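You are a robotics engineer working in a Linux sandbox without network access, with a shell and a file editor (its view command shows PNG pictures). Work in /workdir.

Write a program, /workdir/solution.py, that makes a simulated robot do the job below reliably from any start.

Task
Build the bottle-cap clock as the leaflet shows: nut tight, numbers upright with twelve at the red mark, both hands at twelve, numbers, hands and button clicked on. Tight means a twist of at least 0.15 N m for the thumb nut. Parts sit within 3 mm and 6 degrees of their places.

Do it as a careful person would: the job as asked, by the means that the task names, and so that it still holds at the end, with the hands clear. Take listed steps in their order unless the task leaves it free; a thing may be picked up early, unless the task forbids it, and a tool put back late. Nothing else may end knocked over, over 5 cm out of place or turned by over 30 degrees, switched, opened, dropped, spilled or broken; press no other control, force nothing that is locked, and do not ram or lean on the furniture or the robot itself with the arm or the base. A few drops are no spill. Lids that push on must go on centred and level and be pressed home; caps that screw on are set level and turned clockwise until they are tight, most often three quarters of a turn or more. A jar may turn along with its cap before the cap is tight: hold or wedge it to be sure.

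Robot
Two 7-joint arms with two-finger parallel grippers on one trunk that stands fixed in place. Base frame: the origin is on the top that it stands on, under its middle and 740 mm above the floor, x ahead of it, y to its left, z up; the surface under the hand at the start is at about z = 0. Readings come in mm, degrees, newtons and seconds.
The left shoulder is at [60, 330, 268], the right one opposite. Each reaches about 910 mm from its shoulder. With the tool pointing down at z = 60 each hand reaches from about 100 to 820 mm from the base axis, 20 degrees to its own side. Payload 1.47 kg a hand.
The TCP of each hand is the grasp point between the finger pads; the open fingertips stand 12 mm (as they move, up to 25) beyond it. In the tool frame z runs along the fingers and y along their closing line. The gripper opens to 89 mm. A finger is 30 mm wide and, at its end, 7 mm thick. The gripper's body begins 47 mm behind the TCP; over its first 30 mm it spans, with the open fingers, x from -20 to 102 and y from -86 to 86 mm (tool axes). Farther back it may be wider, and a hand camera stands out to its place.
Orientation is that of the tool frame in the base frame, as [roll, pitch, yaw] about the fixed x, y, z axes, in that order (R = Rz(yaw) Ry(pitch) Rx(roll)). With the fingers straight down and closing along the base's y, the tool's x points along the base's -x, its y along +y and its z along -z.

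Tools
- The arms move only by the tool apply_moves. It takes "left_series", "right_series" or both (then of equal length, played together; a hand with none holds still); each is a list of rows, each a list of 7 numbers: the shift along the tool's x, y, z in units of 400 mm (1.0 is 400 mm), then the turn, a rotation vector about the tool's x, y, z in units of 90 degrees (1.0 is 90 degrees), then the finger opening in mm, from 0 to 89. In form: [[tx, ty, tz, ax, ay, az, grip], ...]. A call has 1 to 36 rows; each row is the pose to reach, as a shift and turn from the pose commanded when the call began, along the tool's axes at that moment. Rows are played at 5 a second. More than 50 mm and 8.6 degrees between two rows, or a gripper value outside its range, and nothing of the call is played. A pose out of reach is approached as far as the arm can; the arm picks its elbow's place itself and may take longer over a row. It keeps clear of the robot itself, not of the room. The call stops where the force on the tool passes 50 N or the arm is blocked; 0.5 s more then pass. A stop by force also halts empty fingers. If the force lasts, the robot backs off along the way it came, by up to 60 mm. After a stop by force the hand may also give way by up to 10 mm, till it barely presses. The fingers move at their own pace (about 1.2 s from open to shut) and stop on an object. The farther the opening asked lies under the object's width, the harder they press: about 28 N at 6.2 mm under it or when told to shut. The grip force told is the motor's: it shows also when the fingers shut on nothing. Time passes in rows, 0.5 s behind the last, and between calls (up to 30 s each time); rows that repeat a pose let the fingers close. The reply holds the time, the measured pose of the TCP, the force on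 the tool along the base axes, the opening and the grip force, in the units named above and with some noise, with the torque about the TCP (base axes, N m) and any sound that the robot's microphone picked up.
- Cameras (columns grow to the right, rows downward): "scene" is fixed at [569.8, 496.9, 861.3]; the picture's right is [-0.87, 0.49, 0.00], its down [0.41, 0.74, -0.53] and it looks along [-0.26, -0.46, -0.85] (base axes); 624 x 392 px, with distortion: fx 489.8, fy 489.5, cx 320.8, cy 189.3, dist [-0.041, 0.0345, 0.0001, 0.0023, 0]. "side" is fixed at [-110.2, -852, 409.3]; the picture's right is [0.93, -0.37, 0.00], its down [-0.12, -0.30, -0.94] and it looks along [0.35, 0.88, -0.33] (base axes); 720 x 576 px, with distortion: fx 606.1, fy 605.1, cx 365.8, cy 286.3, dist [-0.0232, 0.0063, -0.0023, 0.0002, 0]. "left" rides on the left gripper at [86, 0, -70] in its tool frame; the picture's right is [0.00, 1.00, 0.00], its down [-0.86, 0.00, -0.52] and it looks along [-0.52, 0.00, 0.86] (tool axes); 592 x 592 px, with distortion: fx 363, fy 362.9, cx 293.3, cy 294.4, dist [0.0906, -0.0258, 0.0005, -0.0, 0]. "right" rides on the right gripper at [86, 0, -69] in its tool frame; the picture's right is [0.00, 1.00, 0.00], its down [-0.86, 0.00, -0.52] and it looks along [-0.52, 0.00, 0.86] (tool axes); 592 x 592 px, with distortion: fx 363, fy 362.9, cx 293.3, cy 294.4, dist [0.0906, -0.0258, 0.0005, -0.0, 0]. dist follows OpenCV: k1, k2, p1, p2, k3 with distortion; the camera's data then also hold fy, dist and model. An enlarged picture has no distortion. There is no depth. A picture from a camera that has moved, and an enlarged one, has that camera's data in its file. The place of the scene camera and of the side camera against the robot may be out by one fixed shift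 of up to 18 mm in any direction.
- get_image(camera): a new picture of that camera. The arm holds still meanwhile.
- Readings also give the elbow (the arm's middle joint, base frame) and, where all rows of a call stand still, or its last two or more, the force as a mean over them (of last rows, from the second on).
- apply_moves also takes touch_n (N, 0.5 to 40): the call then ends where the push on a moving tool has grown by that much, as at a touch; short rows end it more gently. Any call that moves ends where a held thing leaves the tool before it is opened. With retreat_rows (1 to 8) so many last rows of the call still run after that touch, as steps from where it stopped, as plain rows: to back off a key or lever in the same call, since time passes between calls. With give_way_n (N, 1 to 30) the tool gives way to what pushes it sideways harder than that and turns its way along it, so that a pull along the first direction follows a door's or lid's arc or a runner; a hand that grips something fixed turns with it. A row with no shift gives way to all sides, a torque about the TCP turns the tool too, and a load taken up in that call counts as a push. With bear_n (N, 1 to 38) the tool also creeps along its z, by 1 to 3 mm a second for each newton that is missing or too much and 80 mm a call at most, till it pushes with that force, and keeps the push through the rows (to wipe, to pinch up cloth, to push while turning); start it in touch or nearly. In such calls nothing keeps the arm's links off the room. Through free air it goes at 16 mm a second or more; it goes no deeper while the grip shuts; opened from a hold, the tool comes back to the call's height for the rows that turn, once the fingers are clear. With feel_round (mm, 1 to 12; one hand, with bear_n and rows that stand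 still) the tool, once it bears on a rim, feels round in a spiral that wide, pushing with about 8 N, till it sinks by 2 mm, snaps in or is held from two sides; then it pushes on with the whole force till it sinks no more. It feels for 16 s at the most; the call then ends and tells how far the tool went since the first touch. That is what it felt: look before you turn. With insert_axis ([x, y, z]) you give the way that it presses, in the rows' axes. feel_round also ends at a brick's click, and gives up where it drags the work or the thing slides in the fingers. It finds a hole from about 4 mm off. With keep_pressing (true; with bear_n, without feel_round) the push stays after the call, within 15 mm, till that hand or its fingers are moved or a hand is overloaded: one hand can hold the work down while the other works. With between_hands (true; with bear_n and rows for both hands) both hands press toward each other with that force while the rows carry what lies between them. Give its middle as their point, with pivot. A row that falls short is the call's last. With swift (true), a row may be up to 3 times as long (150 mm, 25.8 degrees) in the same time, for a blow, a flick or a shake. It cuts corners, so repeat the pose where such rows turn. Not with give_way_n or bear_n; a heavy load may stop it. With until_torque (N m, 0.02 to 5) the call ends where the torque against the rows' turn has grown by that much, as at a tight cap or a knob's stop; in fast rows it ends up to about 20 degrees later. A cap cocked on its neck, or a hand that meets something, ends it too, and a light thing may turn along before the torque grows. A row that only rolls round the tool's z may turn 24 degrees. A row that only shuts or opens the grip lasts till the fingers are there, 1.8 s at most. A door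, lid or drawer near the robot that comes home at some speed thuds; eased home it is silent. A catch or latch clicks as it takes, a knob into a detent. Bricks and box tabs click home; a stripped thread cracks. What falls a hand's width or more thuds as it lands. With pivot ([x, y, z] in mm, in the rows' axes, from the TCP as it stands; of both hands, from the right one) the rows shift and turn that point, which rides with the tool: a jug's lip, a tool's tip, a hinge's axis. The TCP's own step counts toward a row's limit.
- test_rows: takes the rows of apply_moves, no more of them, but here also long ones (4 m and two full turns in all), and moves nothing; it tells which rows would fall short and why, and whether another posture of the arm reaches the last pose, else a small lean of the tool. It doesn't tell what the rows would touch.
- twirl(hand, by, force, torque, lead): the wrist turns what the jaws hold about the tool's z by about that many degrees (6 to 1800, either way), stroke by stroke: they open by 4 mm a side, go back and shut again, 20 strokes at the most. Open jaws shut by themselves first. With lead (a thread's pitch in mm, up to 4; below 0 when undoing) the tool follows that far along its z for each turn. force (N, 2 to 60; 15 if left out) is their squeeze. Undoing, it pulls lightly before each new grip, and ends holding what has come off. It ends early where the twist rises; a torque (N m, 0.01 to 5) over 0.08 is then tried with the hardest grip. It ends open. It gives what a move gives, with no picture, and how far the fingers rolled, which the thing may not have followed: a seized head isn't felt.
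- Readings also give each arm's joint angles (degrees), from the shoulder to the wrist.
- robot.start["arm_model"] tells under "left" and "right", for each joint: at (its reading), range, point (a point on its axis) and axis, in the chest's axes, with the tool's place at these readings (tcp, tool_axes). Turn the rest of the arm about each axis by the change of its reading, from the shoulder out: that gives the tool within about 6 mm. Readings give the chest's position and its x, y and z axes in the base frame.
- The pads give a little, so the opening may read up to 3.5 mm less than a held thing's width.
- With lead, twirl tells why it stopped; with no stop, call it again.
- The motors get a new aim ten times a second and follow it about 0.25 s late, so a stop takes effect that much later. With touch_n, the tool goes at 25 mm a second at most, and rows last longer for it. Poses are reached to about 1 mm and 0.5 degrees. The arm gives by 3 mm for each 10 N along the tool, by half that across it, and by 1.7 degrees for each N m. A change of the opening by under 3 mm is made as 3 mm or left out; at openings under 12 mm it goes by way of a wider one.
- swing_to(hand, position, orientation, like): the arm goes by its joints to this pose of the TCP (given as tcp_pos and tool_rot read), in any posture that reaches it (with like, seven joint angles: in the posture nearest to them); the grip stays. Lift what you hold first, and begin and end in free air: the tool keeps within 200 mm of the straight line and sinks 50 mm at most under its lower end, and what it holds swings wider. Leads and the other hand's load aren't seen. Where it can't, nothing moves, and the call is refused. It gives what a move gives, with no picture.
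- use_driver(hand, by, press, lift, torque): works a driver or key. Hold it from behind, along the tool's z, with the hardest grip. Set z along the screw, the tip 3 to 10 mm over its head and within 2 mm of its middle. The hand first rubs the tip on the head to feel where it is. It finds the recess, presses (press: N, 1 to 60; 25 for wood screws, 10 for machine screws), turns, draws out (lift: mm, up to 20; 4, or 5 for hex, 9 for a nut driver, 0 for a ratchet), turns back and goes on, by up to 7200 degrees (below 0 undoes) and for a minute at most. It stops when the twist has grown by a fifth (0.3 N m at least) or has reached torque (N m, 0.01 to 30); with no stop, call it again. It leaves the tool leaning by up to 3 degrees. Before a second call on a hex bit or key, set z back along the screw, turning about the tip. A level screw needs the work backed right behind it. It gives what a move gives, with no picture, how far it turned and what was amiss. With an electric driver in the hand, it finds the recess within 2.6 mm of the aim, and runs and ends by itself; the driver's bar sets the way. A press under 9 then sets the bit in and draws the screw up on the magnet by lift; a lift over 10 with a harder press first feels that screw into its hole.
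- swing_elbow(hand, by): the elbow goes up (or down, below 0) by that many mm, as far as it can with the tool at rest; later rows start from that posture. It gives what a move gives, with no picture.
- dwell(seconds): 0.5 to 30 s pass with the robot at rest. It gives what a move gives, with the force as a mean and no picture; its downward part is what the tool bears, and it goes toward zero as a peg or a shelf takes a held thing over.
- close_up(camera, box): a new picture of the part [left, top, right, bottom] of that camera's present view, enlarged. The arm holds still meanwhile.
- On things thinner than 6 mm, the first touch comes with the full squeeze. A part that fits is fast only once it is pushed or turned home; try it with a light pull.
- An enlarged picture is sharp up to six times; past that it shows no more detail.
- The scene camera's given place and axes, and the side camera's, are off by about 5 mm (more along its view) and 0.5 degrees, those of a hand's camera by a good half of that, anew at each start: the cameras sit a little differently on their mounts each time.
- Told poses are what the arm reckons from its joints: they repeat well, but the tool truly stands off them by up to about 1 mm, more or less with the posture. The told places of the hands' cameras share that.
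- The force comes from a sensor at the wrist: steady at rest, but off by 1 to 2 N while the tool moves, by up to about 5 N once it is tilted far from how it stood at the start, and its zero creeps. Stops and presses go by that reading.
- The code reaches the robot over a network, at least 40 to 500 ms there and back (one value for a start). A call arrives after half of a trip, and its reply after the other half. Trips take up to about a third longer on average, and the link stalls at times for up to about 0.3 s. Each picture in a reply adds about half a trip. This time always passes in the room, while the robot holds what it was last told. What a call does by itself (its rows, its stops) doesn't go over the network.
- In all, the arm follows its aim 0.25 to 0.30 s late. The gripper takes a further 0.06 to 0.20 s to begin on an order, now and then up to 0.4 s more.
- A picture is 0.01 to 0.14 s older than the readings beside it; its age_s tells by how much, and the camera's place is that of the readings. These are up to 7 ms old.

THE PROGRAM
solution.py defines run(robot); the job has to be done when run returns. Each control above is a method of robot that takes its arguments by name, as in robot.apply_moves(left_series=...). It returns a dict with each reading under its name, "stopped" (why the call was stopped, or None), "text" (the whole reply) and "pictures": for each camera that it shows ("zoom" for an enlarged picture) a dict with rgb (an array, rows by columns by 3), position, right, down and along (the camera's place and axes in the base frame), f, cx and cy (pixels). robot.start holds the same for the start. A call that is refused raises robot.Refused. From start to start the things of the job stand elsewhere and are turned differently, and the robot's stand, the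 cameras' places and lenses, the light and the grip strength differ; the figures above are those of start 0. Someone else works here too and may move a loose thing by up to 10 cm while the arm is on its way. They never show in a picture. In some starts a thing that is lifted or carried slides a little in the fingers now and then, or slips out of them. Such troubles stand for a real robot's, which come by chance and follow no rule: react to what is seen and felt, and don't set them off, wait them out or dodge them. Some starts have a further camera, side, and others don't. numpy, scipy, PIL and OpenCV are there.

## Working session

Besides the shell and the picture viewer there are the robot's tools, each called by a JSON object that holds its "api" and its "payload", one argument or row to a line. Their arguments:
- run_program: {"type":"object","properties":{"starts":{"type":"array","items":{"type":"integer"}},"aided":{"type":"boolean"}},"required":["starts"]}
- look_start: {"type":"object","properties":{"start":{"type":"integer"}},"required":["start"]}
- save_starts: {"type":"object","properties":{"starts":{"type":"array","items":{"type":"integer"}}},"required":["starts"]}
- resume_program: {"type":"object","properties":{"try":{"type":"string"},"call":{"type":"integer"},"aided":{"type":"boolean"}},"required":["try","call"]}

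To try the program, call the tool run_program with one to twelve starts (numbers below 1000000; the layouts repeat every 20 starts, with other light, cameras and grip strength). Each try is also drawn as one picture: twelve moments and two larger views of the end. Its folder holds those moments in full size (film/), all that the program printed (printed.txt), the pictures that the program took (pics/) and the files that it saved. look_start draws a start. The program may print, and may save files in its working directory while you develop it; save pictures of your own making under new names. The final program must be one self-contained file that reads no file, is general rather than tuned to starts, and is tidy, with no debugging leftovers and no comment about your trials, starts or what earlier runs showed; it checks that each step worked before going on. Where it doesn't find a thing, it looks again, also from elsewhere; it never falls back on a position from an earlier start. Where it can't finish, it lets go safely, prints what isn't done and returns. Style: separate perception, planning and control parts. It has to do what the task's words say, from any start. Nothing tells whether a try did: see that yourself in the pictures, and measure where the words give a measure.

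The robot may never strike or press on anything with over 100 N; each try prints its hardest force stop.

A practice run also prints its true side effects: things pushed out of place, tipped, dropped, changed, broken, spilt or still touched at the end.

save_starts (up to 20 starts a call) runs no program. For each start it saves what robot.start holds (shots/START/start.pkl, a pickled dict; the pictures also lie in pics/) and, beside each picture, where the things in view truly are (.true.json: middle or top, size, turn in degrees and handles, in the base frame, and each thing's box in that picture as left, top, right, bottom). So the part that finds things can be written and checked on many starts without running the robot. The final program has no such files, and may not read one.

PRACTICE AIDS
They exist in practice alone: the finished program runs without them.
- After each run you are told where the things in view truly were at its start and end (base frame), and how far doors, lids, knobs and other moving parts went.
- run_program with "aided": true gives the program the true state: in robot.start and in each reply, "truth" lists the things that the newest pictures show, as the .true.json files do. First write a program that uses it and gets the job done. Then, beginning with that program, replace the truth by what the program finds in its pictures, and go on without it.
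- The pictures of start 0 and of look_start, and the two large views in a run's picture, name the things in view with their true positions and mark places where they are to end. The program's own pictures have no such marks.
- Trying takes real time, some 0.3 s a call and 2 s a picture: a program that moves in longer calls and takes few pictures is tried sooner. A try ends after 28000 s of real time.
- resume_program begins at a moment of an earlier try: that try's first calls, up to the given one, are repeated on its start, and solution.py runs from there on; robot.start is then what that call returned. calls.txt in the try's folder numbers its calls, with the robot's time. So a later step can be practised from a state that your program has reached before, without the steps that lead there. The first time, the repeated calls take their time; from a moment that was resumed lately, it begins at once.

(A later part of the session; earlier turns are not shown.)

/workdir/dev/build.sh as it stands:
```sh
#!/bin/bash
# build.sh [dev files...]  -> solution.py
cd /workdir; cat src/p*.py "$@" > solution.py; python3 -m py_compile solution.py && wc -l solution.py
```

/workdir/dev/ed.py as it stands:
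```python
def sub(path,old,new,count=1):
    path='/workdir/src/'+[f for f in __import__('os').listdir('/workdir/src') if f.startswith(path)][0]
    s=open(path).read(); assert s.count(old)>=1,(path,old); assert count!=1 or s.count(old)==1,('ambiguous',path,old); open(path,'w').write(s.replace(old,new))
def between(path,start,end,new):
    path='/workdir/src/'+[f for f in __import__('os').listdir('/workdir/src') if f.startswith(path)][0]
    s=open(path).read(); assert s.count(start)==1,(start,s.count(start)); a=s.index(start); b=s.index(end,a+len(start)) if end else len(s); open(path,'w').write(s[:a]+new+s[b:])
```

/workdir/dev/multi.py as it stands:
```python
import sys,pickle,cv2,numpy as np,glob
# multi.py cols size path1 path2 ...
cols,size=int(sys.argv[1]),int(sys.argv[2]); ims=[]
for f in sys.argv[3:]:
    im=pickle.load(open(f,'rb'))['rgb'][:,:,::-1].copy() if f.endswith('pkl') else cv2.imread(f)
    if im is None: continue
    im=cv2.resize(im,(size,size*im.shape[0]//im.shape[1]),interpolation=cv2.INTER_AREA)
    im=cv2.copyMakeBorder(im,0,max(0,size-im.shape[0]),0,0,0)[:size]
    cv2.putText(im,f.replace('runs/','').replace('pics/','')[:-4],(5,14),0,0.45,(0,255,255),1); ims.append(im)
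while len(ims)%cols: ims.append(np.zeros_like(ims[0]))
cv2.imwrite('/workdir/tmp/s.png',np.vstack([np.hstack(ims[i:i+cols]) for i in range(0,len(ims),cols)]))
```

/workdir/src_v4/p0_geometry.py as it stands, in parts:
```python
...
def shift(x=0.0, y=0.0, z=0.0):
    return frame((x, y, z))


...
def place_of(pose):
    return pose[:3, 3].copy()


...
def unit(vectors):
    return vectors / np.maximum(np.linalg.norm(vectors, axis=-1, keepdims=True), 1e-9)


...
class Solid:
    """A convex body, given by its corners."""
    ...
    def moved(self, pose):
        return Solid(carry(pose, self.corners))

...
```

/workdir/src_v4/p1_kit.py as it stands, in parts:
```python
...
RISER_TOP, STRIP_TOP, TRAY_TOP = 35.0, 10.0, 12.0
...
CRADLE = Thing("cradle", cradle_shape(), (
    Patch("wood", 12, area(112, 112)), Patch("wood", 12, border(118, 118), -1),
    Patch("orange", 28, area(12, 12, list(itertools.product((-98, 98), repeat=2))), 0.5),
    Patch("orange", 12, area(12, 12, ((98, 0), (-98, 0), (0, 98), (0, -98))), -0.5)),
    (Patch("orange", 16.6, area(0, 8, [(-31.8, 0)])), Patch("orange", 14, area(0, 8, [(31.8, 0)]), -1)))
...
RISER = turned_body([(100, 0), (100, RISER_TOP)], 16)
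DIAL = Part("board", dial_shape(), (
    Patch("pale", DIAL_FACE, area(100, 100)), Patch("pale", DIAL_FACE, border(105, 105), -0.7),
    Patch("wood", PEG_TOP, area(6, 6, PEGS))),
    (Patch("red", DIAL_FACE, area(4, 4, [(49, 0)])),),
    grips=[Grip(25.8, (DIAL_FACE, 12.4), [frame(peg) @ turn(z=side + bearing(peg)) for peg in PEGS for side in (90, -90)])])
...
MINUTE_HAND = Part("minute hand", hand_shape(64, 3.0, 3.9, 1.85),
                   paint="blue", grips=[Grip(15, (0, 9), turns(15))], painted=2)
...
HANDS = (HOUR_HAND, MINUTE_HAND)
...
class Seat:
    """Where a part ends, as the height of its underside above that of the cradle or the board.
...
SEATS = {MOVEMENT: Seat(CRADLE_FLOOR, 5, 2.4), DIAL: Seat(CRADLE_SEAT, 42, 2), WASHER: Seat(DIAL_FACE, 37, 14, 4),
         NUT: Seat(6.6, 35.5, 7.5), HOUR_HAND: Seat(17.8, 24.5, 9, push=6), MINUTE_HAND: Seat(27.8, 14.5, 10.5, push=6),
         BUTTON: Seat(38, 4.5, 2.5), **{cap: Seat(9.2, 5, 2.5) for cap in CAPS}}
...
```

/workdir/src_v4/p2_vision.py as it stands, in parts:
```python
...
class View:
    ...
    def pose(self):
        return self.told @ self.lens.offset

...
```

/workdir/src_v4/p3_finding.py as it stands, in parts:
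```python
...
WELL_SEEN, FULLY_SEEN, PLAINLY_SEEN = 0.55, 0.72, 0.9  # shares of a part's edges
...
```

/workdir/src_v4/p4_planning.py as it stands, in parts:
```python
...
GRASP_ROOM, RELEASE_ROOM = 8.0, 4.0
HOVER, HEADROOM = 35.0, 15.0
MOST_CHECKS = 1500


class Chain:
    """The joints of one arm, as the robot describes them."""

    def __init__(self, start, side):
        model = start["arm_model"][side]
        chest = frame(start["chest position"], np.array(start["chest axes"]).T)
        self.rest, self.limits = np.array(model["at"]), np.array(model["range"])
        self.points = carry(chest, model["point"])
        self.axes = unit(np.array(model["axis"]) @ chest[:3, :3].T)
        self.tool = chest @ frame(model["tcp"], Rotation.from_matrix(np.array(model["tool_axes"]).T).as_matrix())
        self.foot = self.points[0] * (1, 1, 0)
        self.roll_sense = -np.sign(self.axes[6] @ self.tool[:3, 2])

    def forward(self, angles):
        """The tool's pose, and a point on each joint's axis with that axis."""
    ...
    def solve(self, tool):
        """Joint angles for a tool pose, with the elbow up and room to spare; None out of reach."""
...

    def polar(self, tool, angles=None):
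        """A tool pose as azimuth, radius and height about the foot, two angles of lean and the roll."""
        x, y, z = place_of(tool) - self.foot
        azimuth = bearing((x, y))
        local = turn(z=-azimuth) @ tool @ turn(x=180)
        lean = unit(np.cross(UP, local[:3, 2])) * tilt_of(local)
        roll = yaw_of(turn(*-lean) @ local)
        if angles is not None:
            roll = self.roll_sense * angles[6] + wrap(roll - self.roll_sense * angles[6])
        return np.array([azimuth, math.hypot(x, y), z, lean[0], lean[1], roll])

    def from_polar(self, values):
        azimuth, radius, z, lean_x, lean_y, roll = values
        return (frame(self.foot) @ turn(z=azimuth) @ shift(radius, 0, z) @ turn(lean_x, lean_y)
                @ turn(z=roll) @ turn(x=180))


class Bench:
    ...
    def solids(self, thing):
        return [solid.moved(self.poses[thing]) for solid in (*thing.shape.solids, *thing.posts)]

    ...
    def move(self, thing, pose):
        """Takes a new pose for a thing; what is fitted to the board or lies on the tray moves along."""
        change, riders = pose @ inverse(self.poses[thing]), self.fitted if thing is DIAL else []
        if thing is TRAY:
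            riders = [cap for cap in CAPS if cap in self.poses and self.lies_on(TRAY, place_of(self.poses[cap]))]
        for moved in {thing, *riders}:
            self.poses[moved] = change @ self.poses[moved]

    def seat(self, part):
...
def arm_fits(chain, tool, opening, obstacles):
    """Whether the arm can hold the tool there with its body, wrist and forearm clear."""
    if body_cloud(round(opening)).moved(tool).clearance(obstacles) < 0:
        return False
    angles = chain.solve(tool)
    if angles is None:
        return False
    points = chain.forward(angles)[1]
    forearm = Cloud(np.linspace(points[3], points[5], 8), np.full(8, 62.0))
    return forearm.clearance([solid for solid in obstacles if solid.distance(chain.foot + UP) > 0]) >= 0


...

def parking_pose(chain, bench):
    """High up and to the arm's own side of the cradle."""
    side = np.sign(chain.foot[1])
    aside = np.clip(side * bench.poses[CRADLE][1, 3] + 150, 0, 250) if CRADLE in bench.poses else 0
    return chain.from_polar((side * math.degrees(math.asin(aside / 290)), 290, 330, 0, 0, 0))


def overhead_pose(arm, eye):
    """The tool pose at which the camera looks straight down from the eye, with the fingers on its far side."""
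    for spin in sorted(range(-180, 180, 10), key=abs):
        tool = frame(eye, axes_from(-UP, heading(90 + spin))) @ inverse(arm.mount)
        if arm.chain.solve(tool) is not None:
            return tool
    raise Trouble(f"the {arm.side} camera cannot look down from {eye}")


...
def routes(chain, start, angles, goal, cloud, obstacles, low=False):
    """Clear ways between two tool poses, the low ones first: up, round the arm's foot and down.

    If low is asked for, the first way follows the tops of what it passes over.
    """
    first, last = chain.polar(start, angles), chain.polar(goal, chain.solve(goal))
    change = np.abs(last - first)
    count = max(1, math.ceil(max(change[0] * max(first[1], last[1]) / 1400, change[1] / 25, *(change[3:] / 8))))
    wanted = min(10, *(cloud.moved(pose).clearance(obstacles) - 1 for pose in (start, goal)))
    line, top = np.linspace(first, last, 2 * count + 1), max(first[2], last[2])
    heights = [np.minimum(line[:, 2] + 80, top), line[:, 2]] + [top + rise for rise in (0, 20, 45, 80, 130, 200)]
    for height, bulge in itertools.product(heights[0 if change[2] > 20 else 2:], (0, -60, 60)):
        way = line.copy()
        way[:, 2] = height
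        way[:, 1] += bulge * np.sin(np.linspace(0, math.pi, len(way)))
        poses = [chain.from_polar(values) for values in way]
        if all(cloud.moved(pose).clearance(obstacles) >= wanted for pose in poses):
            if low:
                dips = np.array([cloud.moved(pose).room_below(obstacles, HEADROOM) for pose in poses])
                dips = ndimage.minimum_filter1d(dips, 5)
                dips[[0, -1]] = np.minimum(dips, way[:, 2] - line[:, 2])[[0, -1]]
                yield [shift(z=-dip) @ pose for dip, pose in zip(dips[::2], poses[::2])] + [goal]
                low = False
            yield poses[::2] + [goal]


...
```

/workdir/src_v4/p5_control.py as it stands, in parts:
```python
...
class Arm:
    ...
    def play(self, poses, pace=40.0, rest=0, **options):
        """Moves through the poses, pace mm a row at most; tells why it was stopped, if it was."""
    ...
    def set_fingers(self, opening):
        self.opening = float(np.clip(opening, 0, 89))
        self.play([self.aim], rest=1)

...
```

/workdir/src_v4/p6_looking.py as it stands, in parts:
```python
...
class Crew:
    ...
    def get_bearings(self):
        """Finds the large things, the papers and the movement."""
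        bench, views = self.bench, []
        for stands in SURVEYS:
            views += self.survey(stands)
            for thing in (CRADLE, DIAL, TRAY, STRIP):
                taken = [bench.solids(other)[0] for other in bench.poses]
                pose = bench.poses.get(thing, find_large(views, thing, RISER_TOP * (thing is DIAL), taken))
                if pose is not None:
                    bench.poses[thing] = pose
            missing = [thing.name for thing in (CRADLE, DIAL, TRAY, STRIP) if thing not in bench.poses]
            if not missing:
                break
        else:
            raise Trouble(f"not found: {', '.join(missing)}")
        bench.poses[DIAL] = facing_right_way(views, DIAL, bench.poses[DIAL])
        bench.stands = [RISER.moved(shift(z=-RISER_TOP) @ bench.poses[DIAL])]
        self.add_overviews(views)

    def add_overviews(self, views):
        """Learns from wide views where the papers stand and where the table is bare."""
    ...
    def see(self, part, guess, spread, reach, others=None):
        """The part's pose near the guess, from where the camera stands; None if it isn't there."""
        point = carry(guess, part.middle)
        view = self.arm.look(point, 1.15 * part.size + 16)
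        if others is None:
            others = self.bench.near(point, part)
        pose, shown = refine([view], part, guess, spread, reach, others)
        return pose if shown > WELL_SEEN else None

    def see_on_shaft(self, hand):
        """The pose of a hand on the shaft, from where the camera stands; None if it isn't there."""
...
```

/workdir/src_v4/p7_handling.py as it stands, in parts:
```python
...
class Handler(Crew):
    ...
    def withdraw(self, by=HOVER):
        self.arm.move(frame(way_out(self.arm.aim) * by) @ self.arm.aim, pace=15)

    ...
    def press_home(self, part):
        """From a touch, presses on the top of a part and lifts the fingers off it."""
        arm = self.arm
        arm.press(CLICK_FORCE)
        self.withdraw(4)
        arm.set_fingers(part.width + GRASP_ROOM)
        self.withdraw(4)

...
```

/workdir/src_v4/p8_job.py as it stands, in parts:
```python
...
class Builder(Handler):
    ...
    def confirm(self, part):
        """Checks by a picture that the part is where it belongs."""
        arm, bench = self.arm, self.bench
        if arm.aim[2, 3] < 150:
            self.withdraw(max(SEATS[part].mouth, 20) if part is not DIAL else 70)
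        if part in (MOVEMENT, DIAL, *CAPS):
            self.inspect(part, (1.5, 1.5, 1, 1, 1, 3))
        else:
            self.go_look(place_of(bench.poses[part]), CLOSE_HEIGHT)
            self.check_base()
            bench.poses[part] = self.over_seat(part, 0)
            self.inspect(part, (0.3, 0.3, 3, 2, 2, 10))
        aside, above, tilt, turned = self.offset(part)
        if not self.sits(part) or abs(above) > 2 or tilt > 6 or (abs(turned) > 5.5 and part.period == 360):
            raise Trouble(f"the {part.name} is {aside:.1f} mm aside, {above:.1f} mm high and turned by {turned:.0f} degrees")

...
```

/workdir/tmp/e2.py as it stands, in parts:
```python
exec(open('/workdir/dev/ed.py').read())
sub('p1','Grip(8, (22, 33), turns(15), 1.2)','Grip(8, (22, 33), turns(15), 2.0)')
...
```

```bash
cd /workdir && awk '/^STEP/{s=$2} s>=18&&s<=21' runs/037_start38/log.txt | grep -v "^    view" | cut -c1-200
```

```text
STEP 18 hour hand after call 623 real 747
  plan hour hand R grasp [439.6, -290.5, 36.7, -90.4, 0.0] to [344.5, -2.7, 72.8, -0.2, 0.1] part [344.49, -2.74, 46.04, -0.18, 0.1] room 8.0 hold [0.0, -0.0, 26.73] cpu 0.4
 > measure_shaft
    r #627 1099.7 [321.8, -4.9, 118.6, 3.8, 0.1] w 60.0 F [-0.1, -0.4, -0.1]
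    r #630 1103.9 [346.8, -25.8, 118.3, 94.0, 0.2] w 60.0 F [-0.4, -0.3, -0.4]
  agree dial [139] [345.04, -2.21, 27.99, -0.19, 0.11] 0.92
  agree shaft [137, 138] [344.7, -0.37, 11.7, -0.06, 1.16] 0.76
 > take hour hand
    r #634 1112.8 [439.5, -259.9, 118.4, -70.1, 0.2] w 22.8 F [-0.4, -0.4, 0.1]
    r #635 1114.9 [439.2, -290.5, 72.0, -90.3, 0.1] w 22.8 F [-0.2, -0.3, -0.3]
  refine hour hand v [140] [439.45, -290.36, 9.99, -90.41, 0.0] d [-0.18, -0.11, 0.0, 0.0, 0.0, -0.02] shown 1.0
    r #637 1116.4 [439.6, -290.7, 53.6, -90.3, 0.1] w 22.8 F [-0.3, -0.2, -0.1]
    r #638 1118.3 [439.8, -290.3, 37.2, -90.3, 0.0] w 22.8 F [0.0, -0.1, 0.1]
    r #639 1119.8 [439.8, -290.3, 37.2, -90.3, 0.0] w 14.7 F [0.1, 0.0, 0.1]
    r #640 1121.2 [439.6, -290.5, 50.9, -90.3, 0.1] w 14.7 F [-0.1, -0.2, -0.1]
 > insert hour hand
    r #642 1125.7 [345.6, -0.5, 107.7, -0.1, 0.3] w 14.7 F [-0.3, -0.1, 0.1]
 > check_load
  held hour hand v 141 [344.88, -0.68, 80.14, 0.01, 1.0] tool d [-0.62, -0.05, 0.35, 0.26, -0.69, -0.22] shown 0.99
  agree dial [142] [344.91, -1.94, 27.93, -0.2, 0.07] 0.96
    r #645 1127.7 [345.5, -0.4, 99.0, -0.1, 0.4] w 14.7 F [0.1, -0.5, -0.5]
    r #646 1131.7 [345.6, -0.3, 80.7, -0.1, 0.5] w 14.7 F [-0.5, -0.4, -0.2] stopped in row 17 (right hand): TOUCH
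    r #647 1133.0 [345.6, -0.2, 80.5, -0.2, 0.8] w 19.2 F [-0.1, -0.6, -0.4]
 > aim hour hand
  onshaft hour hand v 143 [-0.66, 0.01, 2.02, -0.32, 5.49] shown 0.97
  offset hour hand [0.66, 2.02, 5.49, -0.32]
  offset hour hand [0.66, 2.02, 5.49, -0.32]
 > touch_top hour hand
    r #649 1134.6 [345.4, -0.5, 87.0, -0.2, 0.8] w 19.2 F [-0.3, -0.3, -0.2]
    r #650 1135.7 [345.5, -0.5, 86.9, -0.7, 0.2] w 19.2 F [-0.2, -0.4, -0.3]
    r #651 1137.2 [345.5, -0.5, 86.9, -0.7, 0.2] w 8.4 F [-0.2, -0.5, -0.3]
    r #652 1139.2 [345.5, -0.5, 81.6, -0.7, 0.2] w 8.4 F [-0.4, -0.1, 0.5] stopped in row 6 (right hand): TOUCH
    r #653 1140.3 [345.7, -0.3, 81.5, -0.7, 0.3] w 8.4 F [-0.4, -0.3, 2.5]
  onshaft hour hand v 144 [-0.35, -0.18, 1.24, -0.0, 0.77] shown 0.98
  offset hour hand [0.4, 1.24, 0.77, -0.0]
 > press_home hour hand
    r #655 1143.2 [345.7, 0.0, 81.1, -0.7, 0.3] w 8.7 F [-3.4, -3.1, 13.0]
    r #656 1145.5 [345.7, 0.1, 80.2, -0.7, 0.3] w 9.6 F [-6.0, -6.5, 22.5] heard: snap
    r #657 1147.4 [345.6, -0.2, 80.4, -0.7, 0.3] w 8.4 F [0.5, 0.6, 2.5]
    r #658 1148.6 [345.5, -0.7, 83.2, -0.7, 0.2] w 8.4 F [-0.3, -0.5, -0.2]
    r #659 1150.1 [345.6, -0.6, 83.3, -0.7, 0.2] w 22.5 F [-0.2, -0.5, -0.2]
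    r #660 1151.2 [345.3, -0.7, 87.7, -0.7, 0.2] w 22.5 F [-0.4, -0.4, -0.2]
 > confirm hour hand
    r #661 1152.5 [345.1, -1.0, 111.7, -0.7, 0.2] w 22.5 F [0.0, -0.5, -0.6]
    r #663 1155.4 [333.1, -14.7, 121.8, 49.2, 0.2] w 59.7 F [-0.4, -0.2, -0.4]
  agree dial [145] [344.87, -1.84, 27.97, -0.1, 0.12] 0.95
  offset hour hand [0.41, 1.19, 0.8, -0.1]
  onshaft hour hand v 146 [0.04, -0.06, 0.78, 0.04, 0.49] shown 0.95
  offset hour hand [0.08, 0.78, 0.49, 0.04]
  offset hour hand [0.08, 0.78, 0.49, 0.04]
STEP 19 minute hand after call 665 real 788
  plan minute hand R grasp [515.2, -467.0, 27.3, -115.3, 0.0] to [345.1, -0.7, 82.5, -0.1, 0.2] part [345.09, -0.7, 55.78, -0.1, 0.16] room 8.0 hold [0.0, -0.0, 26.73] cpu 0.18
 > take minute hand
    r #669 1163.9 [515.1, -467.0, 62.7, -115.4, 0.2] w 22.5 F [-0.1, -0.1, -0.7]
  refine minute hand v [147] [515.14, -467.31, 0.64, -115.31, 0.0] d [0.34, 0.12, 0.1, 0.0, 0.0, 0.04] shown 0.97
    r #671 1165.3 [515.1, -466.8, 44.3, -115.4, 0.2] w 22.5 F [0.1, -0.2, -0.2]
    r #672 1167.2 [515.3, -467.0, 27.1, -115.4, 0.2] w 22.5 F [-0.5, -0.1, -0.2]
    r #673 1169.0 [515.4, -467.0, 27.4, -115.4, 0.2] w 14.7 F [-0.5, 0.0, 0.0]
    r #674 1170.3 [515.2, -466.9, 41.4, -115.4, 0.2] w 14.7 F [-0.6, 0.2, -0.6]
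 > insert minute hand
    r #676 1176.8 [343.8, -1.1, 109.3, -0.2, 0.4] w 14.7 F [-0.2, -0.4, -0.2]
 > check_load
  held minute hand v 148 [343.49, -1.59, 82.52, -0.07, 0.18] tool d [-0.73, 0.45, 0.31, 0.28, -0.22, -0.04] shown 0.91
  agree dial [149] [344.73, -1.95, 27.89, -0.11, 0.15] 0.97
    r #679 1179.0 [344.7, -0.3, 98.3, -0.2, 0.4] w 14.7 F [-0.1, -0.1, -0.1]
    r #680 1182.3 [345.3, -0.3, 84.8, -0.2, 0.4] w 14.7 F [-0.2, -0.3, 0.8] stopped in row 12 (right hand): TOUCH
    r #681 1183.8 [345.5, -0.3, 84.8, -0.2, 0.6] w 19.2 F [0.2, -0.4, 0.0]
 > aim minute hand
  onshaft minute hand v 150 [0.35, 0.15, 2.73, 0.34, 3.2] shown 0.87
  offset minute hand [0.38, 2.73, 3.2, 0.34]
  offset minute hand [0.38, 2.73, 3.2, 0.34]
 > touch_top minute hand
    r #683 1185.5 [344.6, -0.8, 96.5, -0.2, 0.6] w 19.2 F [-0.1, -0.5, 0.0]
    r #684 1186.6 [344.8, -0.7, 96.4, 0.3, 0.2] w 19.2 F [-0.4, -0.1, -0.1]
    r #685 1188.1 [344.8, -0.7, 96.4, 0.3, 0.2] w 8.4 F [-0.4, -0.1, 0.0]
    r #686 1190.2 [345.2, -0.6, 91.4, 0.3, 0.2] w 8.4 F [-0.3, -0.3, 0.4] stopped in row 6 (right hand): TOUCH
    r #687 1191.3 [345.4, -0.4, 91.4, 0.3, 0.1] w 8.4 F [-0.1, -0.2, 2.4]
  onshaft minute hand v 151 [0.69, 0.02, 2.68, 0.84, 0.65] shown 0.9
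  offset minute hand [0.69, 2.68, 0.65, 0.84]
 > press_home minute hand
    r #689 1194.0 [345.4, -0.2, 91.0, 0.3, 0.1] w 8.7 F [-3.2, -3.1, 12.8]
    r #690 1196.4 [345.4, 0.0, 90.2, 0.3, 0.3] w 9.6 F [-6.2, -6.2, 22.7] heard: snap
    r #691 1198.3 [345.3, -0.6, 90.3, 0.3, 0.1] w 8.4 F [0.6, 1.0, 2.6]
    r #692 1199.4 [345.0, -1.1, 93.5, 0.3, 0.2] w 8.4 F [-0.1, -0.3, 0.2]
    r #693 1200.9 [345.1, -1.0, 93.5, 0.3, 0.2] w 22.5 F [0.0, -0.2, 0.2]
    r #694 1202.0 [344.9, -1.0, 97.3, 0.3, 0.2] w 22.5 F [-0.3, 0.2, 0.0]
 > confirm minute hand
    r #695 1203.3 [344.8, -0.9, 117.6, 0.3, 0.2] w 22.5 F [-0.3, -0.1, -0.3]
    r #697 1206.2 [333.1, -14.8, 133.2, 49.1, 0.1] w 59.7 F [-0.2, -0.5, -0.4]
  agree dial [152] [344.94, -1.82, 27.81, -0.02, 0.25] 0.93
  offset minute hand [0.47, 2.76, 0.76, 0.75]
  onshaft minute hand v 153 [0.32, 0.38, 2.09, 0.71, 0.9] shown 0.89
  offset minute hand [0.49, 2.09, 0.9, 0.71]
  offset minute hand [0.49, 2.09, 0.9, 0.71]
PRINT Setback: the minute hand is 0.5 mm aside, 2.1 mm high and turned by 1 degrees.
 > let_go
    r #700 1208.3 [333.2, -14.7, 133.3, 49.0, 0.1] w 59.7 F [0.0, -0.5, -0.3]
    r #702 1210.5 [332.9, -14.9, 259.9, 49.0, 0.1] w 59.7 F [0.5, -0.2, -0.2]
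    r #703 1211.8 [321.9, -27.1, 280.0, 49.0, 0.1] w 59.7 F [0.0, -0.2, 0.0]
    r #704 1213.0 [322.1, -26.9, 279.9, 49.0, 0.1] w 59.7 F [0.1, -0.2, 0.1]
  offset minute hand [0.49, 2.09, 0.9, 0.71]
 > aim minute hand
    r #705 1214.1 [322.0, -26.9, 279.9, 49.0, 0.1] w 59.7 F [0.1, -0.1, 0.1]
    r #707 1217.5 [371.5, 0.4, 172.6, -13.3, 0.2] w 59.7 F [0.0, 0.0, 0.1]
  onshaft minute hand v 154 [0.15, -0.29, 1.84, 0.79, 0.8] shown 0.94
  offset minute hand [0.33, 1.84, 0.8, 0.79]
  offset minute hand [0.33, 1.84, 0.8, 0.79]
 > confirm minute hand
    r #710 1221.4 [332.4, -15.6, 131.8, 48.9, 0.1] w 59.7 F [-0.3, 0.2, -0.1]
  agree dial [155] [344.58, -2.04, 27.9, -0.04, 0.41] 0.95
  offset minute hand [0.51, 1.75, 0.98, 0.81]
  onshaft minute hand v 156 [0.28, 0.12, 1.17, 1.13, 1.09] shown 0.88
  offset minute hand [0.3, 1.17, 1.09, 1.13]
  offset minute hand [0.3, 1.17, 1.09, 1.13]
STEP 20 button after call 712 real 830
  plan button R grasp [419.2, -485.4, 26.7, -22.5, 0.0] to [344.8, -1.0, 92.6, 60.0, 0.7] part [344.79, -0.92, 65.9, 89.96, 0.7] room 8.0 hold [0.0, -0.0, 26.69] cpu 0.43
 > take button
    r #716 1229.8 [418.8, -485.7, 61.8, -22.5, 0.3] w 20.4 F [-0.3, 0.2, 0.0]
  refine button v [157] [419.27, -485.79, 0.37, 7.39, 0.0] d [-0.01, -0.42, 0.37, 0.0, 0.0, -0.12] shown 0.99
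    r #718 1231.3 [418.9, -485.9, 43.5, -22.4, 0.3] w 20.4 F [0.1, 0.1, 0.0]
    r #719 1233.2 [419.5, -485.9, 26.5, -22.4, 0.3] w 20.4 F [0.0, 0.0, -0.2]
    r #720 1234.7 [419.4, -486.0, 26.6, -22.5, 0.3] w 12.9 F [-0.1, 0.1, 0.0]
    r #721 1236.0 [419.4, -486.2, 40.6, -22.5, 0.1] w 12.9 F [-0.1, -0.3, 0.0]
 > insert button
    r #723 1242.4 [345.2, -0.3, 102.2, 60.1, 0.4] w 12.9 F [0.0, 0.2, 0.1]
 > check_load
  held button v 158 [345.55, -0.79, 75.99, 89.39, 0.57] tool d [0.06, 0.5, 0.08, -0.41, -0.15, 0.5] shown 0.93
  agree dial [159] [344.88, -1.81, 28.05, 0.04, 0.71] 0.9
    r #726 1244.3 [345.5, -0.6, 98.4, 60.6, 0.3] w 12.9 F [0.3, 0.0, 0.2]
    r #727 1246.2 [345.4, -0.2, 93.6, 60.6, 0.3] w 12.9 F [-0.4, -0.3, 0.4] stopped in row 5 (right hand): TOUCH
    r #728 1248.4 [345.5, -0.1, 93.2, 60.6, 0.4] w 12.9 F [-2.1, -1.8, 7.7]
    r #729 1249.9 [345.4, -0.1, 91.6, 60.7, 0.3] w 12.9 F [-2.7, -2.1, 7.7] heard: snap
    r #730 1251.4 [345.3, -0.5, 92.3, 60.6, 0.3] w 12.9 F [0.2, 0.7, -2.7]
    r #731 1252.7 [345.1, -0.5, 93.3, 60.6, 0.3] w 16.8 F [-0.1, 0.2, -0.1]
 > confirm button
    r #732 1254.0 [345.2, -0.5, 113.0, 60.6, 0.3] w 16.8 F [-0.4, 0.2, 0.0]
    r #734 1256.0 [334.0, -15.1, 141.3, 49.0, 0.2] w 59.7 F [0.0, 0.4, -0.3]
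  agree dial [160] [344.83, -2.16, 28.16, -0.0, 1.2] 0.98
  offset button [0.7, -0.05, 2.1, -0.09]
  refine button v [161] [345.29, -1.01, 66.65, -1.52, 2.08] d [0.24, 0.05, 0.51, -0.01, -0.0, -1.41] shown 1.0
  offset button [0.24, 0.51, 2.93, -1.54]
  offset button [0.24, 0.51, 2.93, -1.54]
STEP 21 new after call 736 real 855
 > look_over
    r #738 1258.6 [349.7, 3.1, 164.6, 49.0, 0.1] w 59.7 F [0.0, 0.0, -0.2]
  agree dial [162] [344.48, -2.04, 28.33, -0.05, 2.08] 0.98
  refine cap 12 v [163] [426.49, -1.61, 38.03, -0.11, 3.62] d [-0.04, 0.27, 0.18, -0.0, 0.0, 0.0] shown 1.0
  refine cap 3 v [163] [344.65, -83.66, 37.55, 0.47, 3.6] d [-0.04, 0.13, -0.36, -0.0, -0.0, 0.63] shown 1.0
  refine cap 6 v [163] [262.92, -1.62, 37.94, -0.52, 3.6] d [-0.48, 0.41, -0.21, 0.0, 0.0, -0.29] shown 0.97
  refine cap 9 v [163] [344.86, 80.07, 37.98, 0.08, 3.6] d [-0.25, 0.01, 0.15, 0.0, 0.0, -0.07] shown 1.0
  refine cap 1 v [163] [415.6, -42.68, 37.57, 0.26, 3.6] d [-0.11, 0.32, -0.15, -0.0, -0.0, 0.22] shown 1.0
  refine cap 4 v [163] [303.48, -72.97, 37.2, 0.96, 3.6] d [-0.92, 0.12, -0.32, -0.0, -0.0, 0.19] shown 0.95
  refine cap 7 v [163] [274.03, 39.27, 38.03, 0.61, 3.61] d [0.27, 0.08, -0.3, 0.0, 0.0, -0.17] shown 1.0
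  refine cap 10 v [163] [385.68, 69.13, 37.89, 0.22, 3.62] d [-0.01, 0.09, -0.02, -0.0, -0.0, 0.07] shown 1.0
  refine cap 2 v [163] [385.61, -72.66, 37.52, 0.45, 3.6] d [0.29, 0.85, -0.26, 0.0, -0.0, 0.47] shown 1.0
  refine cap 5 v [163] [273.8, -42.61, 37.76, -0.18, 3.6] d [-0.22, 0.62, -0.45, -0.0, -0.0, -0.05] shown 1.0
  refine cap 8 v [163] [303.91, 69.16, 37.9, 0.07, 3.6] d [-0.1, 0.01, -0.05, -0.0, -0.0, -0.04] shown 1.0
  refine cap 11 v [163] [415.59, 39.22, 38.07, 0.05, 3.61] d [0.1, 0.09, 0.15, 0.0, 0.0, 0.1] shown 1.0
  refine hour hand v [163] [344.53, -1.15, 46.94, 0.46, 3.62] d [-0.22, -0.18, 0.06, -0.0, -0.0, 0.5] shown 0.96
  refine minute hand v [163] [344.97, -0.64, 57.19, 1.01, 3.62] d [-0.02, 0.18, -0.06, 0.0, 0.0, -0.05] shown 0.89
  refine button v [163] [344.95, -0.71, 66.69, -1.37, 3.6] d [-0.03, 0.21, -0.09, -0.0, -0.0, 0.22] shown 0.81
    r #742 1262.7 [342.3, -5.9, 260.0, 49.0, 0.2] w 59.7 F [0.1, 0.3, 0.1]
    r #743 1265.0 [307.3, -481.1, 329.5, -31.3, 0.3] w 59.7 F [-0.2, 0.4, -0.2]
    r #744 1266.2 [307.8, -480.7, 329.8, -31.3, 0.1] w 59.7 F [-0.3, 0.2, 0.3]
PRINT The clock is built.
real 861.99 calls 744 views 163
```

```bash
cd /workdir && ls shots | head -30; ls shots/7 shots/7/pics 2>/dev/null; python3 dev/multi.py 2 700 shots/7/pics/000_scene.png shots/6/pics/000_scene.png start0/pics/000_side.png runs/037_start39/film/*05* 2>&1 | tail -3; ls runs/037_start39/film
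```

```text
0
1
10
11
12
13
14
15
16
17
18
19
2
3
4
5
6
7
8
9
shots/7:
pics
start.pkl

shots/7/pics:
000_left.json
000_left.png
000_left.true.json
000_right.json
000_right.png
000_right.true.json
000_scene.json
000_scene.png
000_scene.true.json
000_side.json
000_side.png
000_side.true.json
00_0s.png
01_65s.png
02_107s.png
03_179s.png
04_264s.png
05_413s.png
06_576s.png
07_915s.png
08_1070s.png
09_1315s.png
10_1545s.png
11_1893s.png
```

View /workdir/tmp/s.png

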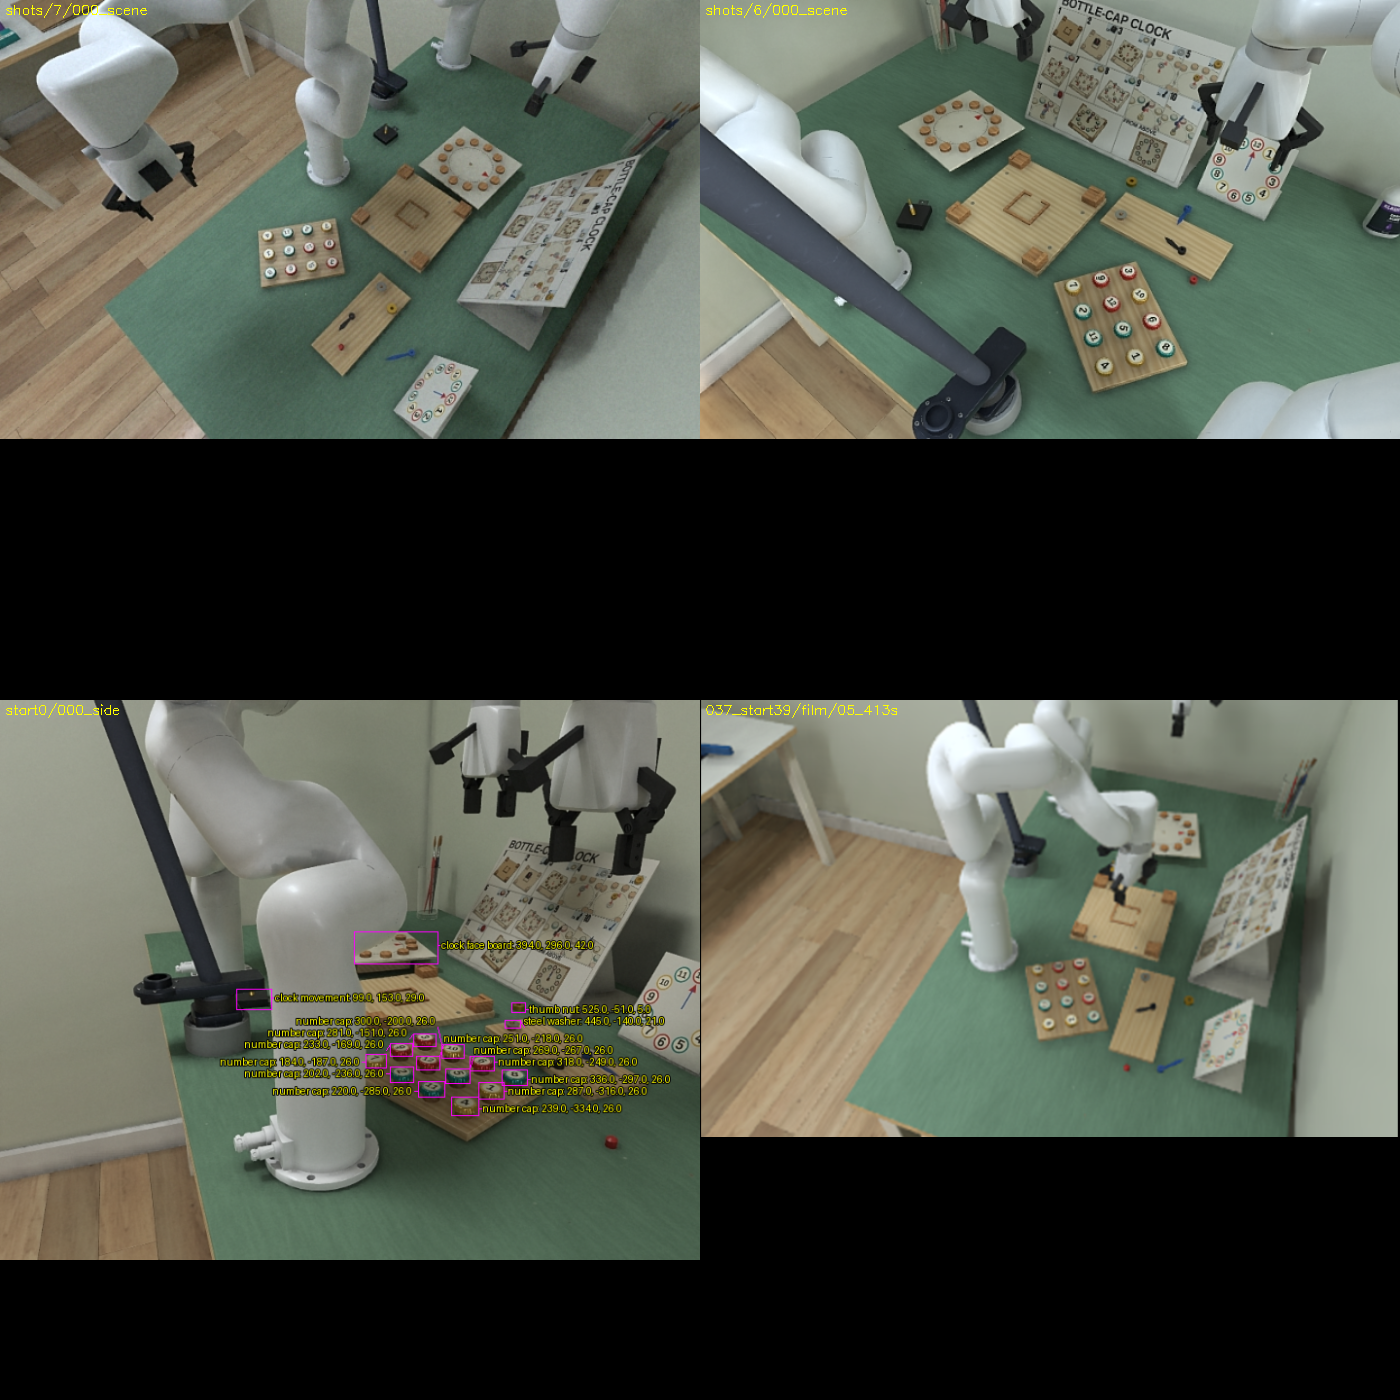

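View /workdir/runs/037_start39/film.png

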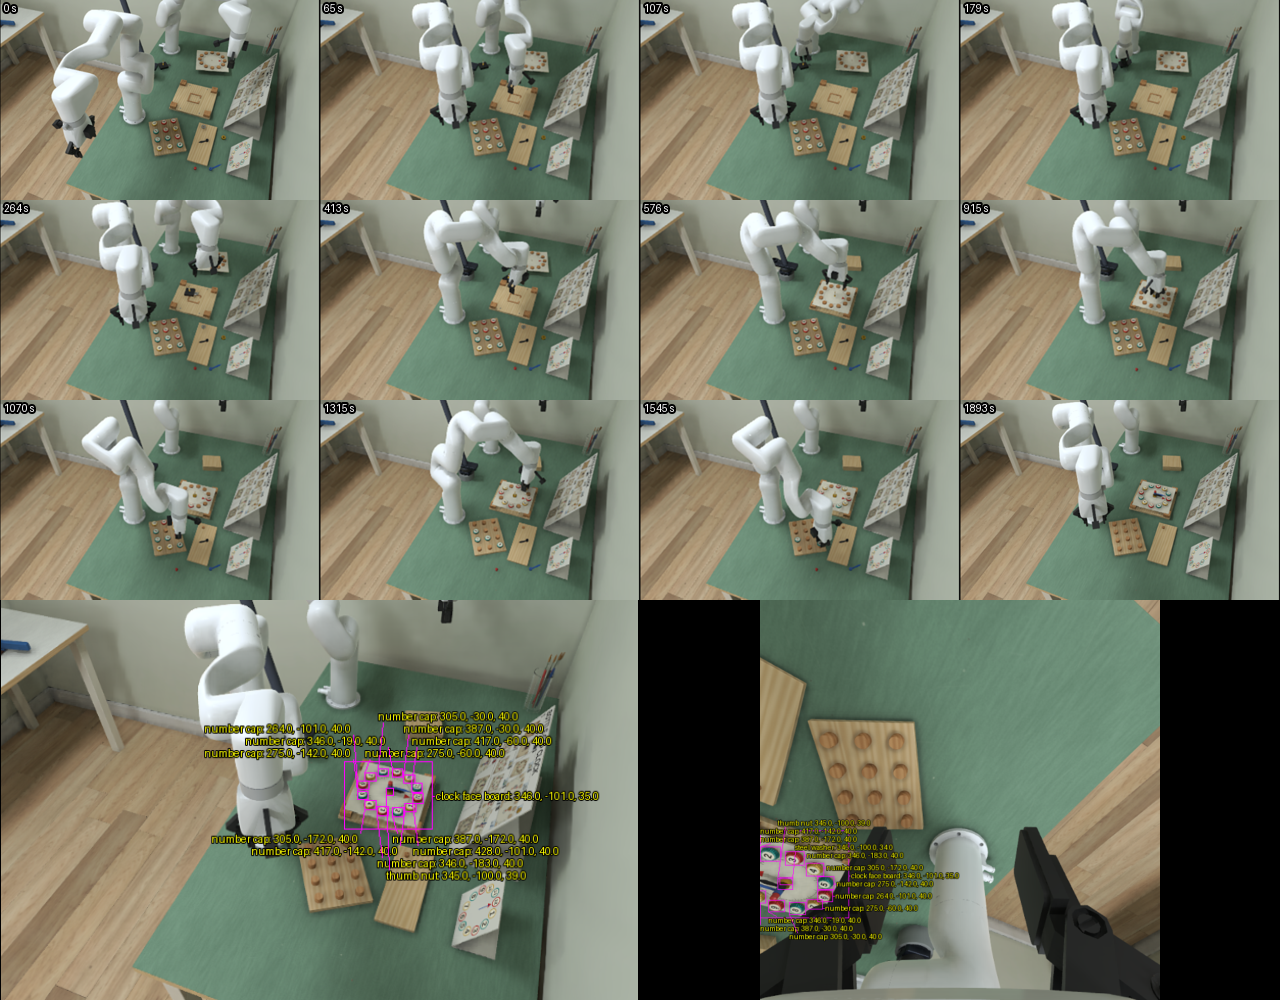

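```bash
cd /workdir && cat > tmp/e.py <<'EOF'
exec(open('dev/ed.py').read())
sub('p4','''        for moved in {thing, *riders}:
            self.poses[moved] = change @ self.poses[moved]
''','''        self.poses.update({rider: change @ self.poses[rider] for rider in riders})
        self.poses[thing] = pose
''')
sub('p4','''        self.roll_sense = -np.sign(self.axes[6] @ self.tool[:3, 2])
''','''        self.roll_sense = -np.sign(self.axes[6] @ self.tool[:3, 2])
        self.neighbour = []
''')
sub('p4','''    """The joints of one arm, as the robot describes them."""''','''    """The joints of one arm, as the robot describes them, and the solids of the other arm when that is parked."""''')
sub('p4','''    def polar(self, tool, angles=None):''','''    def solids(self, tool):
        """The room that the arm takes up at a tool pose."""
        points = self.forward(self.solve(tool))[1]
        ball = unit(np.array([way for way in itertools.product((-1.0, 0.0, 1.0), repeat=3) if any(way)]))
        joints = [points[1] + 85 * ball, points[3] + 85 * ball, points[5] + 95 * ball, place_of(tool) + 115 * ball]
        return [Solid(np.vstack(ends)) for ends in zip(joints, joints[1:])]

    def polar(self, tool, angles=None):''')
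sub('p4','''    """Whether the arm can hold the tool there with its body, wrist and forearm clear."""
''','''    """Whether the arm can hold the tool there with its body, wrist and forearm clear."""
    obstacles = [*obstacles, *chain.neighbour]
''')
between('p4','''def parking_pose(chain, bench):''','''def overhead_pose''','''def parking_pose(chain, bench):
    """High up and swung out to the arm's own side; on the left, only as far as the wall beyond the table allows."""
    aside = -280
    if chain.foot[1] > 0:
        aside = np.clip(bench.poses[CRADLE][1, 3] + WALL_ROOM - chain.foot[1], 0, 280) if CRADLE in bench.poses else 0
    return chain.from_polar((math.degrees(math.asin(aside / 290)), 290, 330, 0, 0, 0))


''')
sub('p4','''MOST_CHECKS = 1500
''','''WALL_ROOM = 660.0  # how far to the left of the cradle the tool may go
MOST_CHECKS = 1500
''')
sub('p4','''    for height, bulge in itertools.product(heights[0 if change[2] > 20 else 2:], (0, -60, 60)):
        way = line.copy()
        way[:, 2] = height
        way[:, 1] += bulge * np.sin(np.linspace(0, math.pi, len(way)))
''','''    bulges = (0, 0), (0, -60), (0, 60), (15, 0), (-15, 0), (30, -30), (-30, -30)
    for height, bulge in itertools.product(heights[0 if change[2] > 20 else 2:], bulges):
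        way = line.copy()
        way[:, 2] = height
        way[:, :2] += np.outer(np.sin(np.linspace(0, math.pi, len(way))), bulge)
''')
sub('p4','''    first, last = chain.polar(start, angles), chain.polar(goal, chain.solve(goal))
''','''    obstacles = [*obstacles, *chain.neighbour]
    first, last = chain.polar(start, angles), chain.polar(goal, chain.solve(goal))
''')
sub('p6','''        bench.stands = [RISER.moved(shift(z=-RISER_TOP) @ bench.poses[DIAL])]
''','''        bench.stands = [RISER.moved(shift(z=-RISER_TOP) @ bench.poses[DIAL])]
        for chain, other in itertools.permutations(self.chains):
            chain.neighbour = other.solids(parking_pose(other, bench))
''')
sub('p1','''HOUR_HAND: Seat(17.8, 24.5, 9, push=6), MINUTE_HAND: Seat(27.8, 14.5, 10.5, push=6)''','''HOUR_HAND: Seat(18.4, 24, 8.4, push=6), MINUTE_HAND: Seat(28.6, 13.7, 9.7, push=6)''')
sub('p8','''abs(above) > 2 or''','''abs(above) > 2.5 or''')
sub('p7','''        self.withdraw(4)
        arm.set_fingers(part.width + GRASP_ROOM)
        self.withdraw(4)''','''        arm.play([shift(z=4) @ arm.aim])
        arm.set_fingers(part.width + GRASP_ROOM)
        self.withdraw(4)''')
sub('p6','''        return pose if shown > WELL_SEEN else None

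    def see_on''','''        return pose if shown > WELL_SEEN + 0.1 * (part in HANDS) else None

    def see_on''')
EOF
python3 tmp/e.py; dev/build.sh dev/log.py; cat dev/common.py | head -60; grep -n "def hand_on_shaft" -A8 src/p3*
```

```text
2753 solution.py
import sys,glob,pickle,copy,json,os
for _f in sorted(glob.glob('/workdir/src/p*.py')): exec(compile(open(_f).read(),_f,'exec'),globals())
np.set_printoptions(precision=2,suppress=True,linewidth=170)
def load(path,lens=None,w=88.8):
    p=pickle.load(open(path,'rb'))
    if 'dist' in p:
        K=np.array([[p['f'],0,p['cx']],[0,p['fy'],p['cy']],[0,0,1]]); K2=K.copy(); K2[1,1]=p['f']
        p['rgb']=cv2.undistort(p['rgb'],K,p['dist'],None,K2)
    return View(p,lens or Lens(),frame(p['tcp'],p['R']),finger_solids(w) if 'finger_solids' in globals() else [])
def overlay(view,items,crop=None,size=592,gain=1.2):
    im=np.clip(view.rgb[:,:,::-1]*gain,0,255).astype(np.uint8)
    x0,y0,s=0,0,592
    if crop is not None:
        c=view.project(crop[0]); s=int(crop[1]*view.scale(crop[0])); x0,y0=int(c[0]-s/2),int(c[1]-s/2)
    k=size/s
    im=cv2.warpAffine(im,np.array([[k,0,-k*x0],[0,k,-k*y0]]),(size,size),flags=cv2.INTER_LINEAR)
    for shape,pose in items:
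        idx,px,_=edges_in_sight(view,shape,pose,(),False)
        for q in (px-(x0,y0))*k: cv2.circle(im,(int(q[0]*16),int(q[1]*16)),12,(255,0,255),-1,cv2.LINE_AA,4)
    return im
def tile(ims,cols,out='/workdir/tmp/s.png'):
    ims=list(ims)
    while len(ims)%cols: ims.append(np.zeros_like(ims[0]))
    cv2.imwrite(out,np.vstack([np.hstack(ims[i:i+cols]) for i in range(0,len(ims),cols)]))
def label(im,t): cv2.putText(im,t,(4,14),0,0.45,(0,255,255),1); return im
from scipy.spatial import cKDTree
def dims_fit(build,dims,V,pose,spread,reaches=(2,1.5,1,0.7,0.5,0.4,0.3),lens=False,sig=1.0,name=''):
    keys=list(dims); dims=dict(dims); sp=np.r_[spread,[sig]*len(keys),np.array([4,4,4,.5,.5,.5])*lens]
    for r in reaches:
        S=build(**dims); G=[]
        for k in keys:
            S2=build(**{**dims,k:dims[k]+1e-3}); d,i=cKDTree(S2.points).query(S.points)
            G.append((S2.points[i]-S.points)/1e-3*(d<0.01)[:,None])
        G=np.array(G).reshape(len(keys),len(S.points),3); tree=cKDTree(S.points); M=[]
        for v in V:
            e=match_edges(v,S,pose,r); i=tree.query(e.points)[1]; P0=e.points.copy()
            def misses(t,e=e,g=G[:,i],P0=P0):
                pts=P0+np.tensordot(t[6:-6],g,1)
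                px=e.view.pixels_of(carry(inverse(e.view.pose@motion(t[-6:]))@pose@motion(t[:6]),pts))
                return np.sum((px-e.targets)*e.normals,1)/e.scale
            e.misses=misses; M.append(e)
        t=adjust(M,lambda t,v:t,np.zeros(len(sp)),sp,max(r/2,1/M[0].scale))
        pose=pose@motion(t[:6])
        for k,d in zip(keys,t[6:-6]): dims[k]+=d
        if lens: V[0].lens.offset=V[0].lens.offset@motion(t[-6:])
    S=build(**dims)
    print(name,six_of(pose),{k:round(float(v),2) for k,v in dims.items()},'agree',round(agreement(V,S,pose),2),six_of(V[0].lens.offset) if lens else '')
    return S,pose
def V(run,n,lens=None):
    path=glob.glob(f'/workdir/runs/{run}*')[0]+f'/v{n:03d}.pkl'; p=pickle.load(open(path,'rb'))
    v=load(path,lens or Lens(p['offset'],p['cast']),p['w']); v.n=n; return v
def P6(p): return None if p is None else np.r_[place_of(p),yaw_of(p),tilt_of(p)]
def state(run,i):
    import builtins; builtins.__KIT__=globals(); kit={t.name:t for t in (CRADLE,STRIP,TRAY,*LEAFLET)}
    class U(pickle.Unpickler):
        def persistent_load(s,k): return kit.get(k)
    b=Builder.__new__(Builder); b.__dict__.update(U(open(glob.glob(f'/workdir/runs/{run}*')[0]+f'/state{i:02d}.pkl','rb')).load()['b']); return b
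def misfit(view,shape,pose,others=(),size=592,gain=1.3):
    im=np.clip(255*(view.rgb[:,:,::-1]/255)**(1/gain),0,255).astype(np.uint8).copy()
    e=match_edges(view,shape,pose,0.6,None,others); ok=(np.abs(e.misses(inverse(view.pose)@pose))<max(0.3,1.5/e.scale))&(e.weights>0.1)
246:def hand_on_shaft(view, hand, seat, others):
247-    """The pose of a hand that hangs at any turn on the shaft, and the share of it that shows.
248-
249-    A loose hand rests above its seat, and its blade droops.
250-    """
251-    reach = hand.corners[:, 0].max()
252-    along = np.arange(13, reach - 5, 2.0)
253-    probes = np.array([[(x, y, 1.4) for x in along] for y in (0, -9, 9)])
254-    shows = np.where(view.clear, view.paint(hand.paint) - 0.5, 0).astype(np.float32)
```

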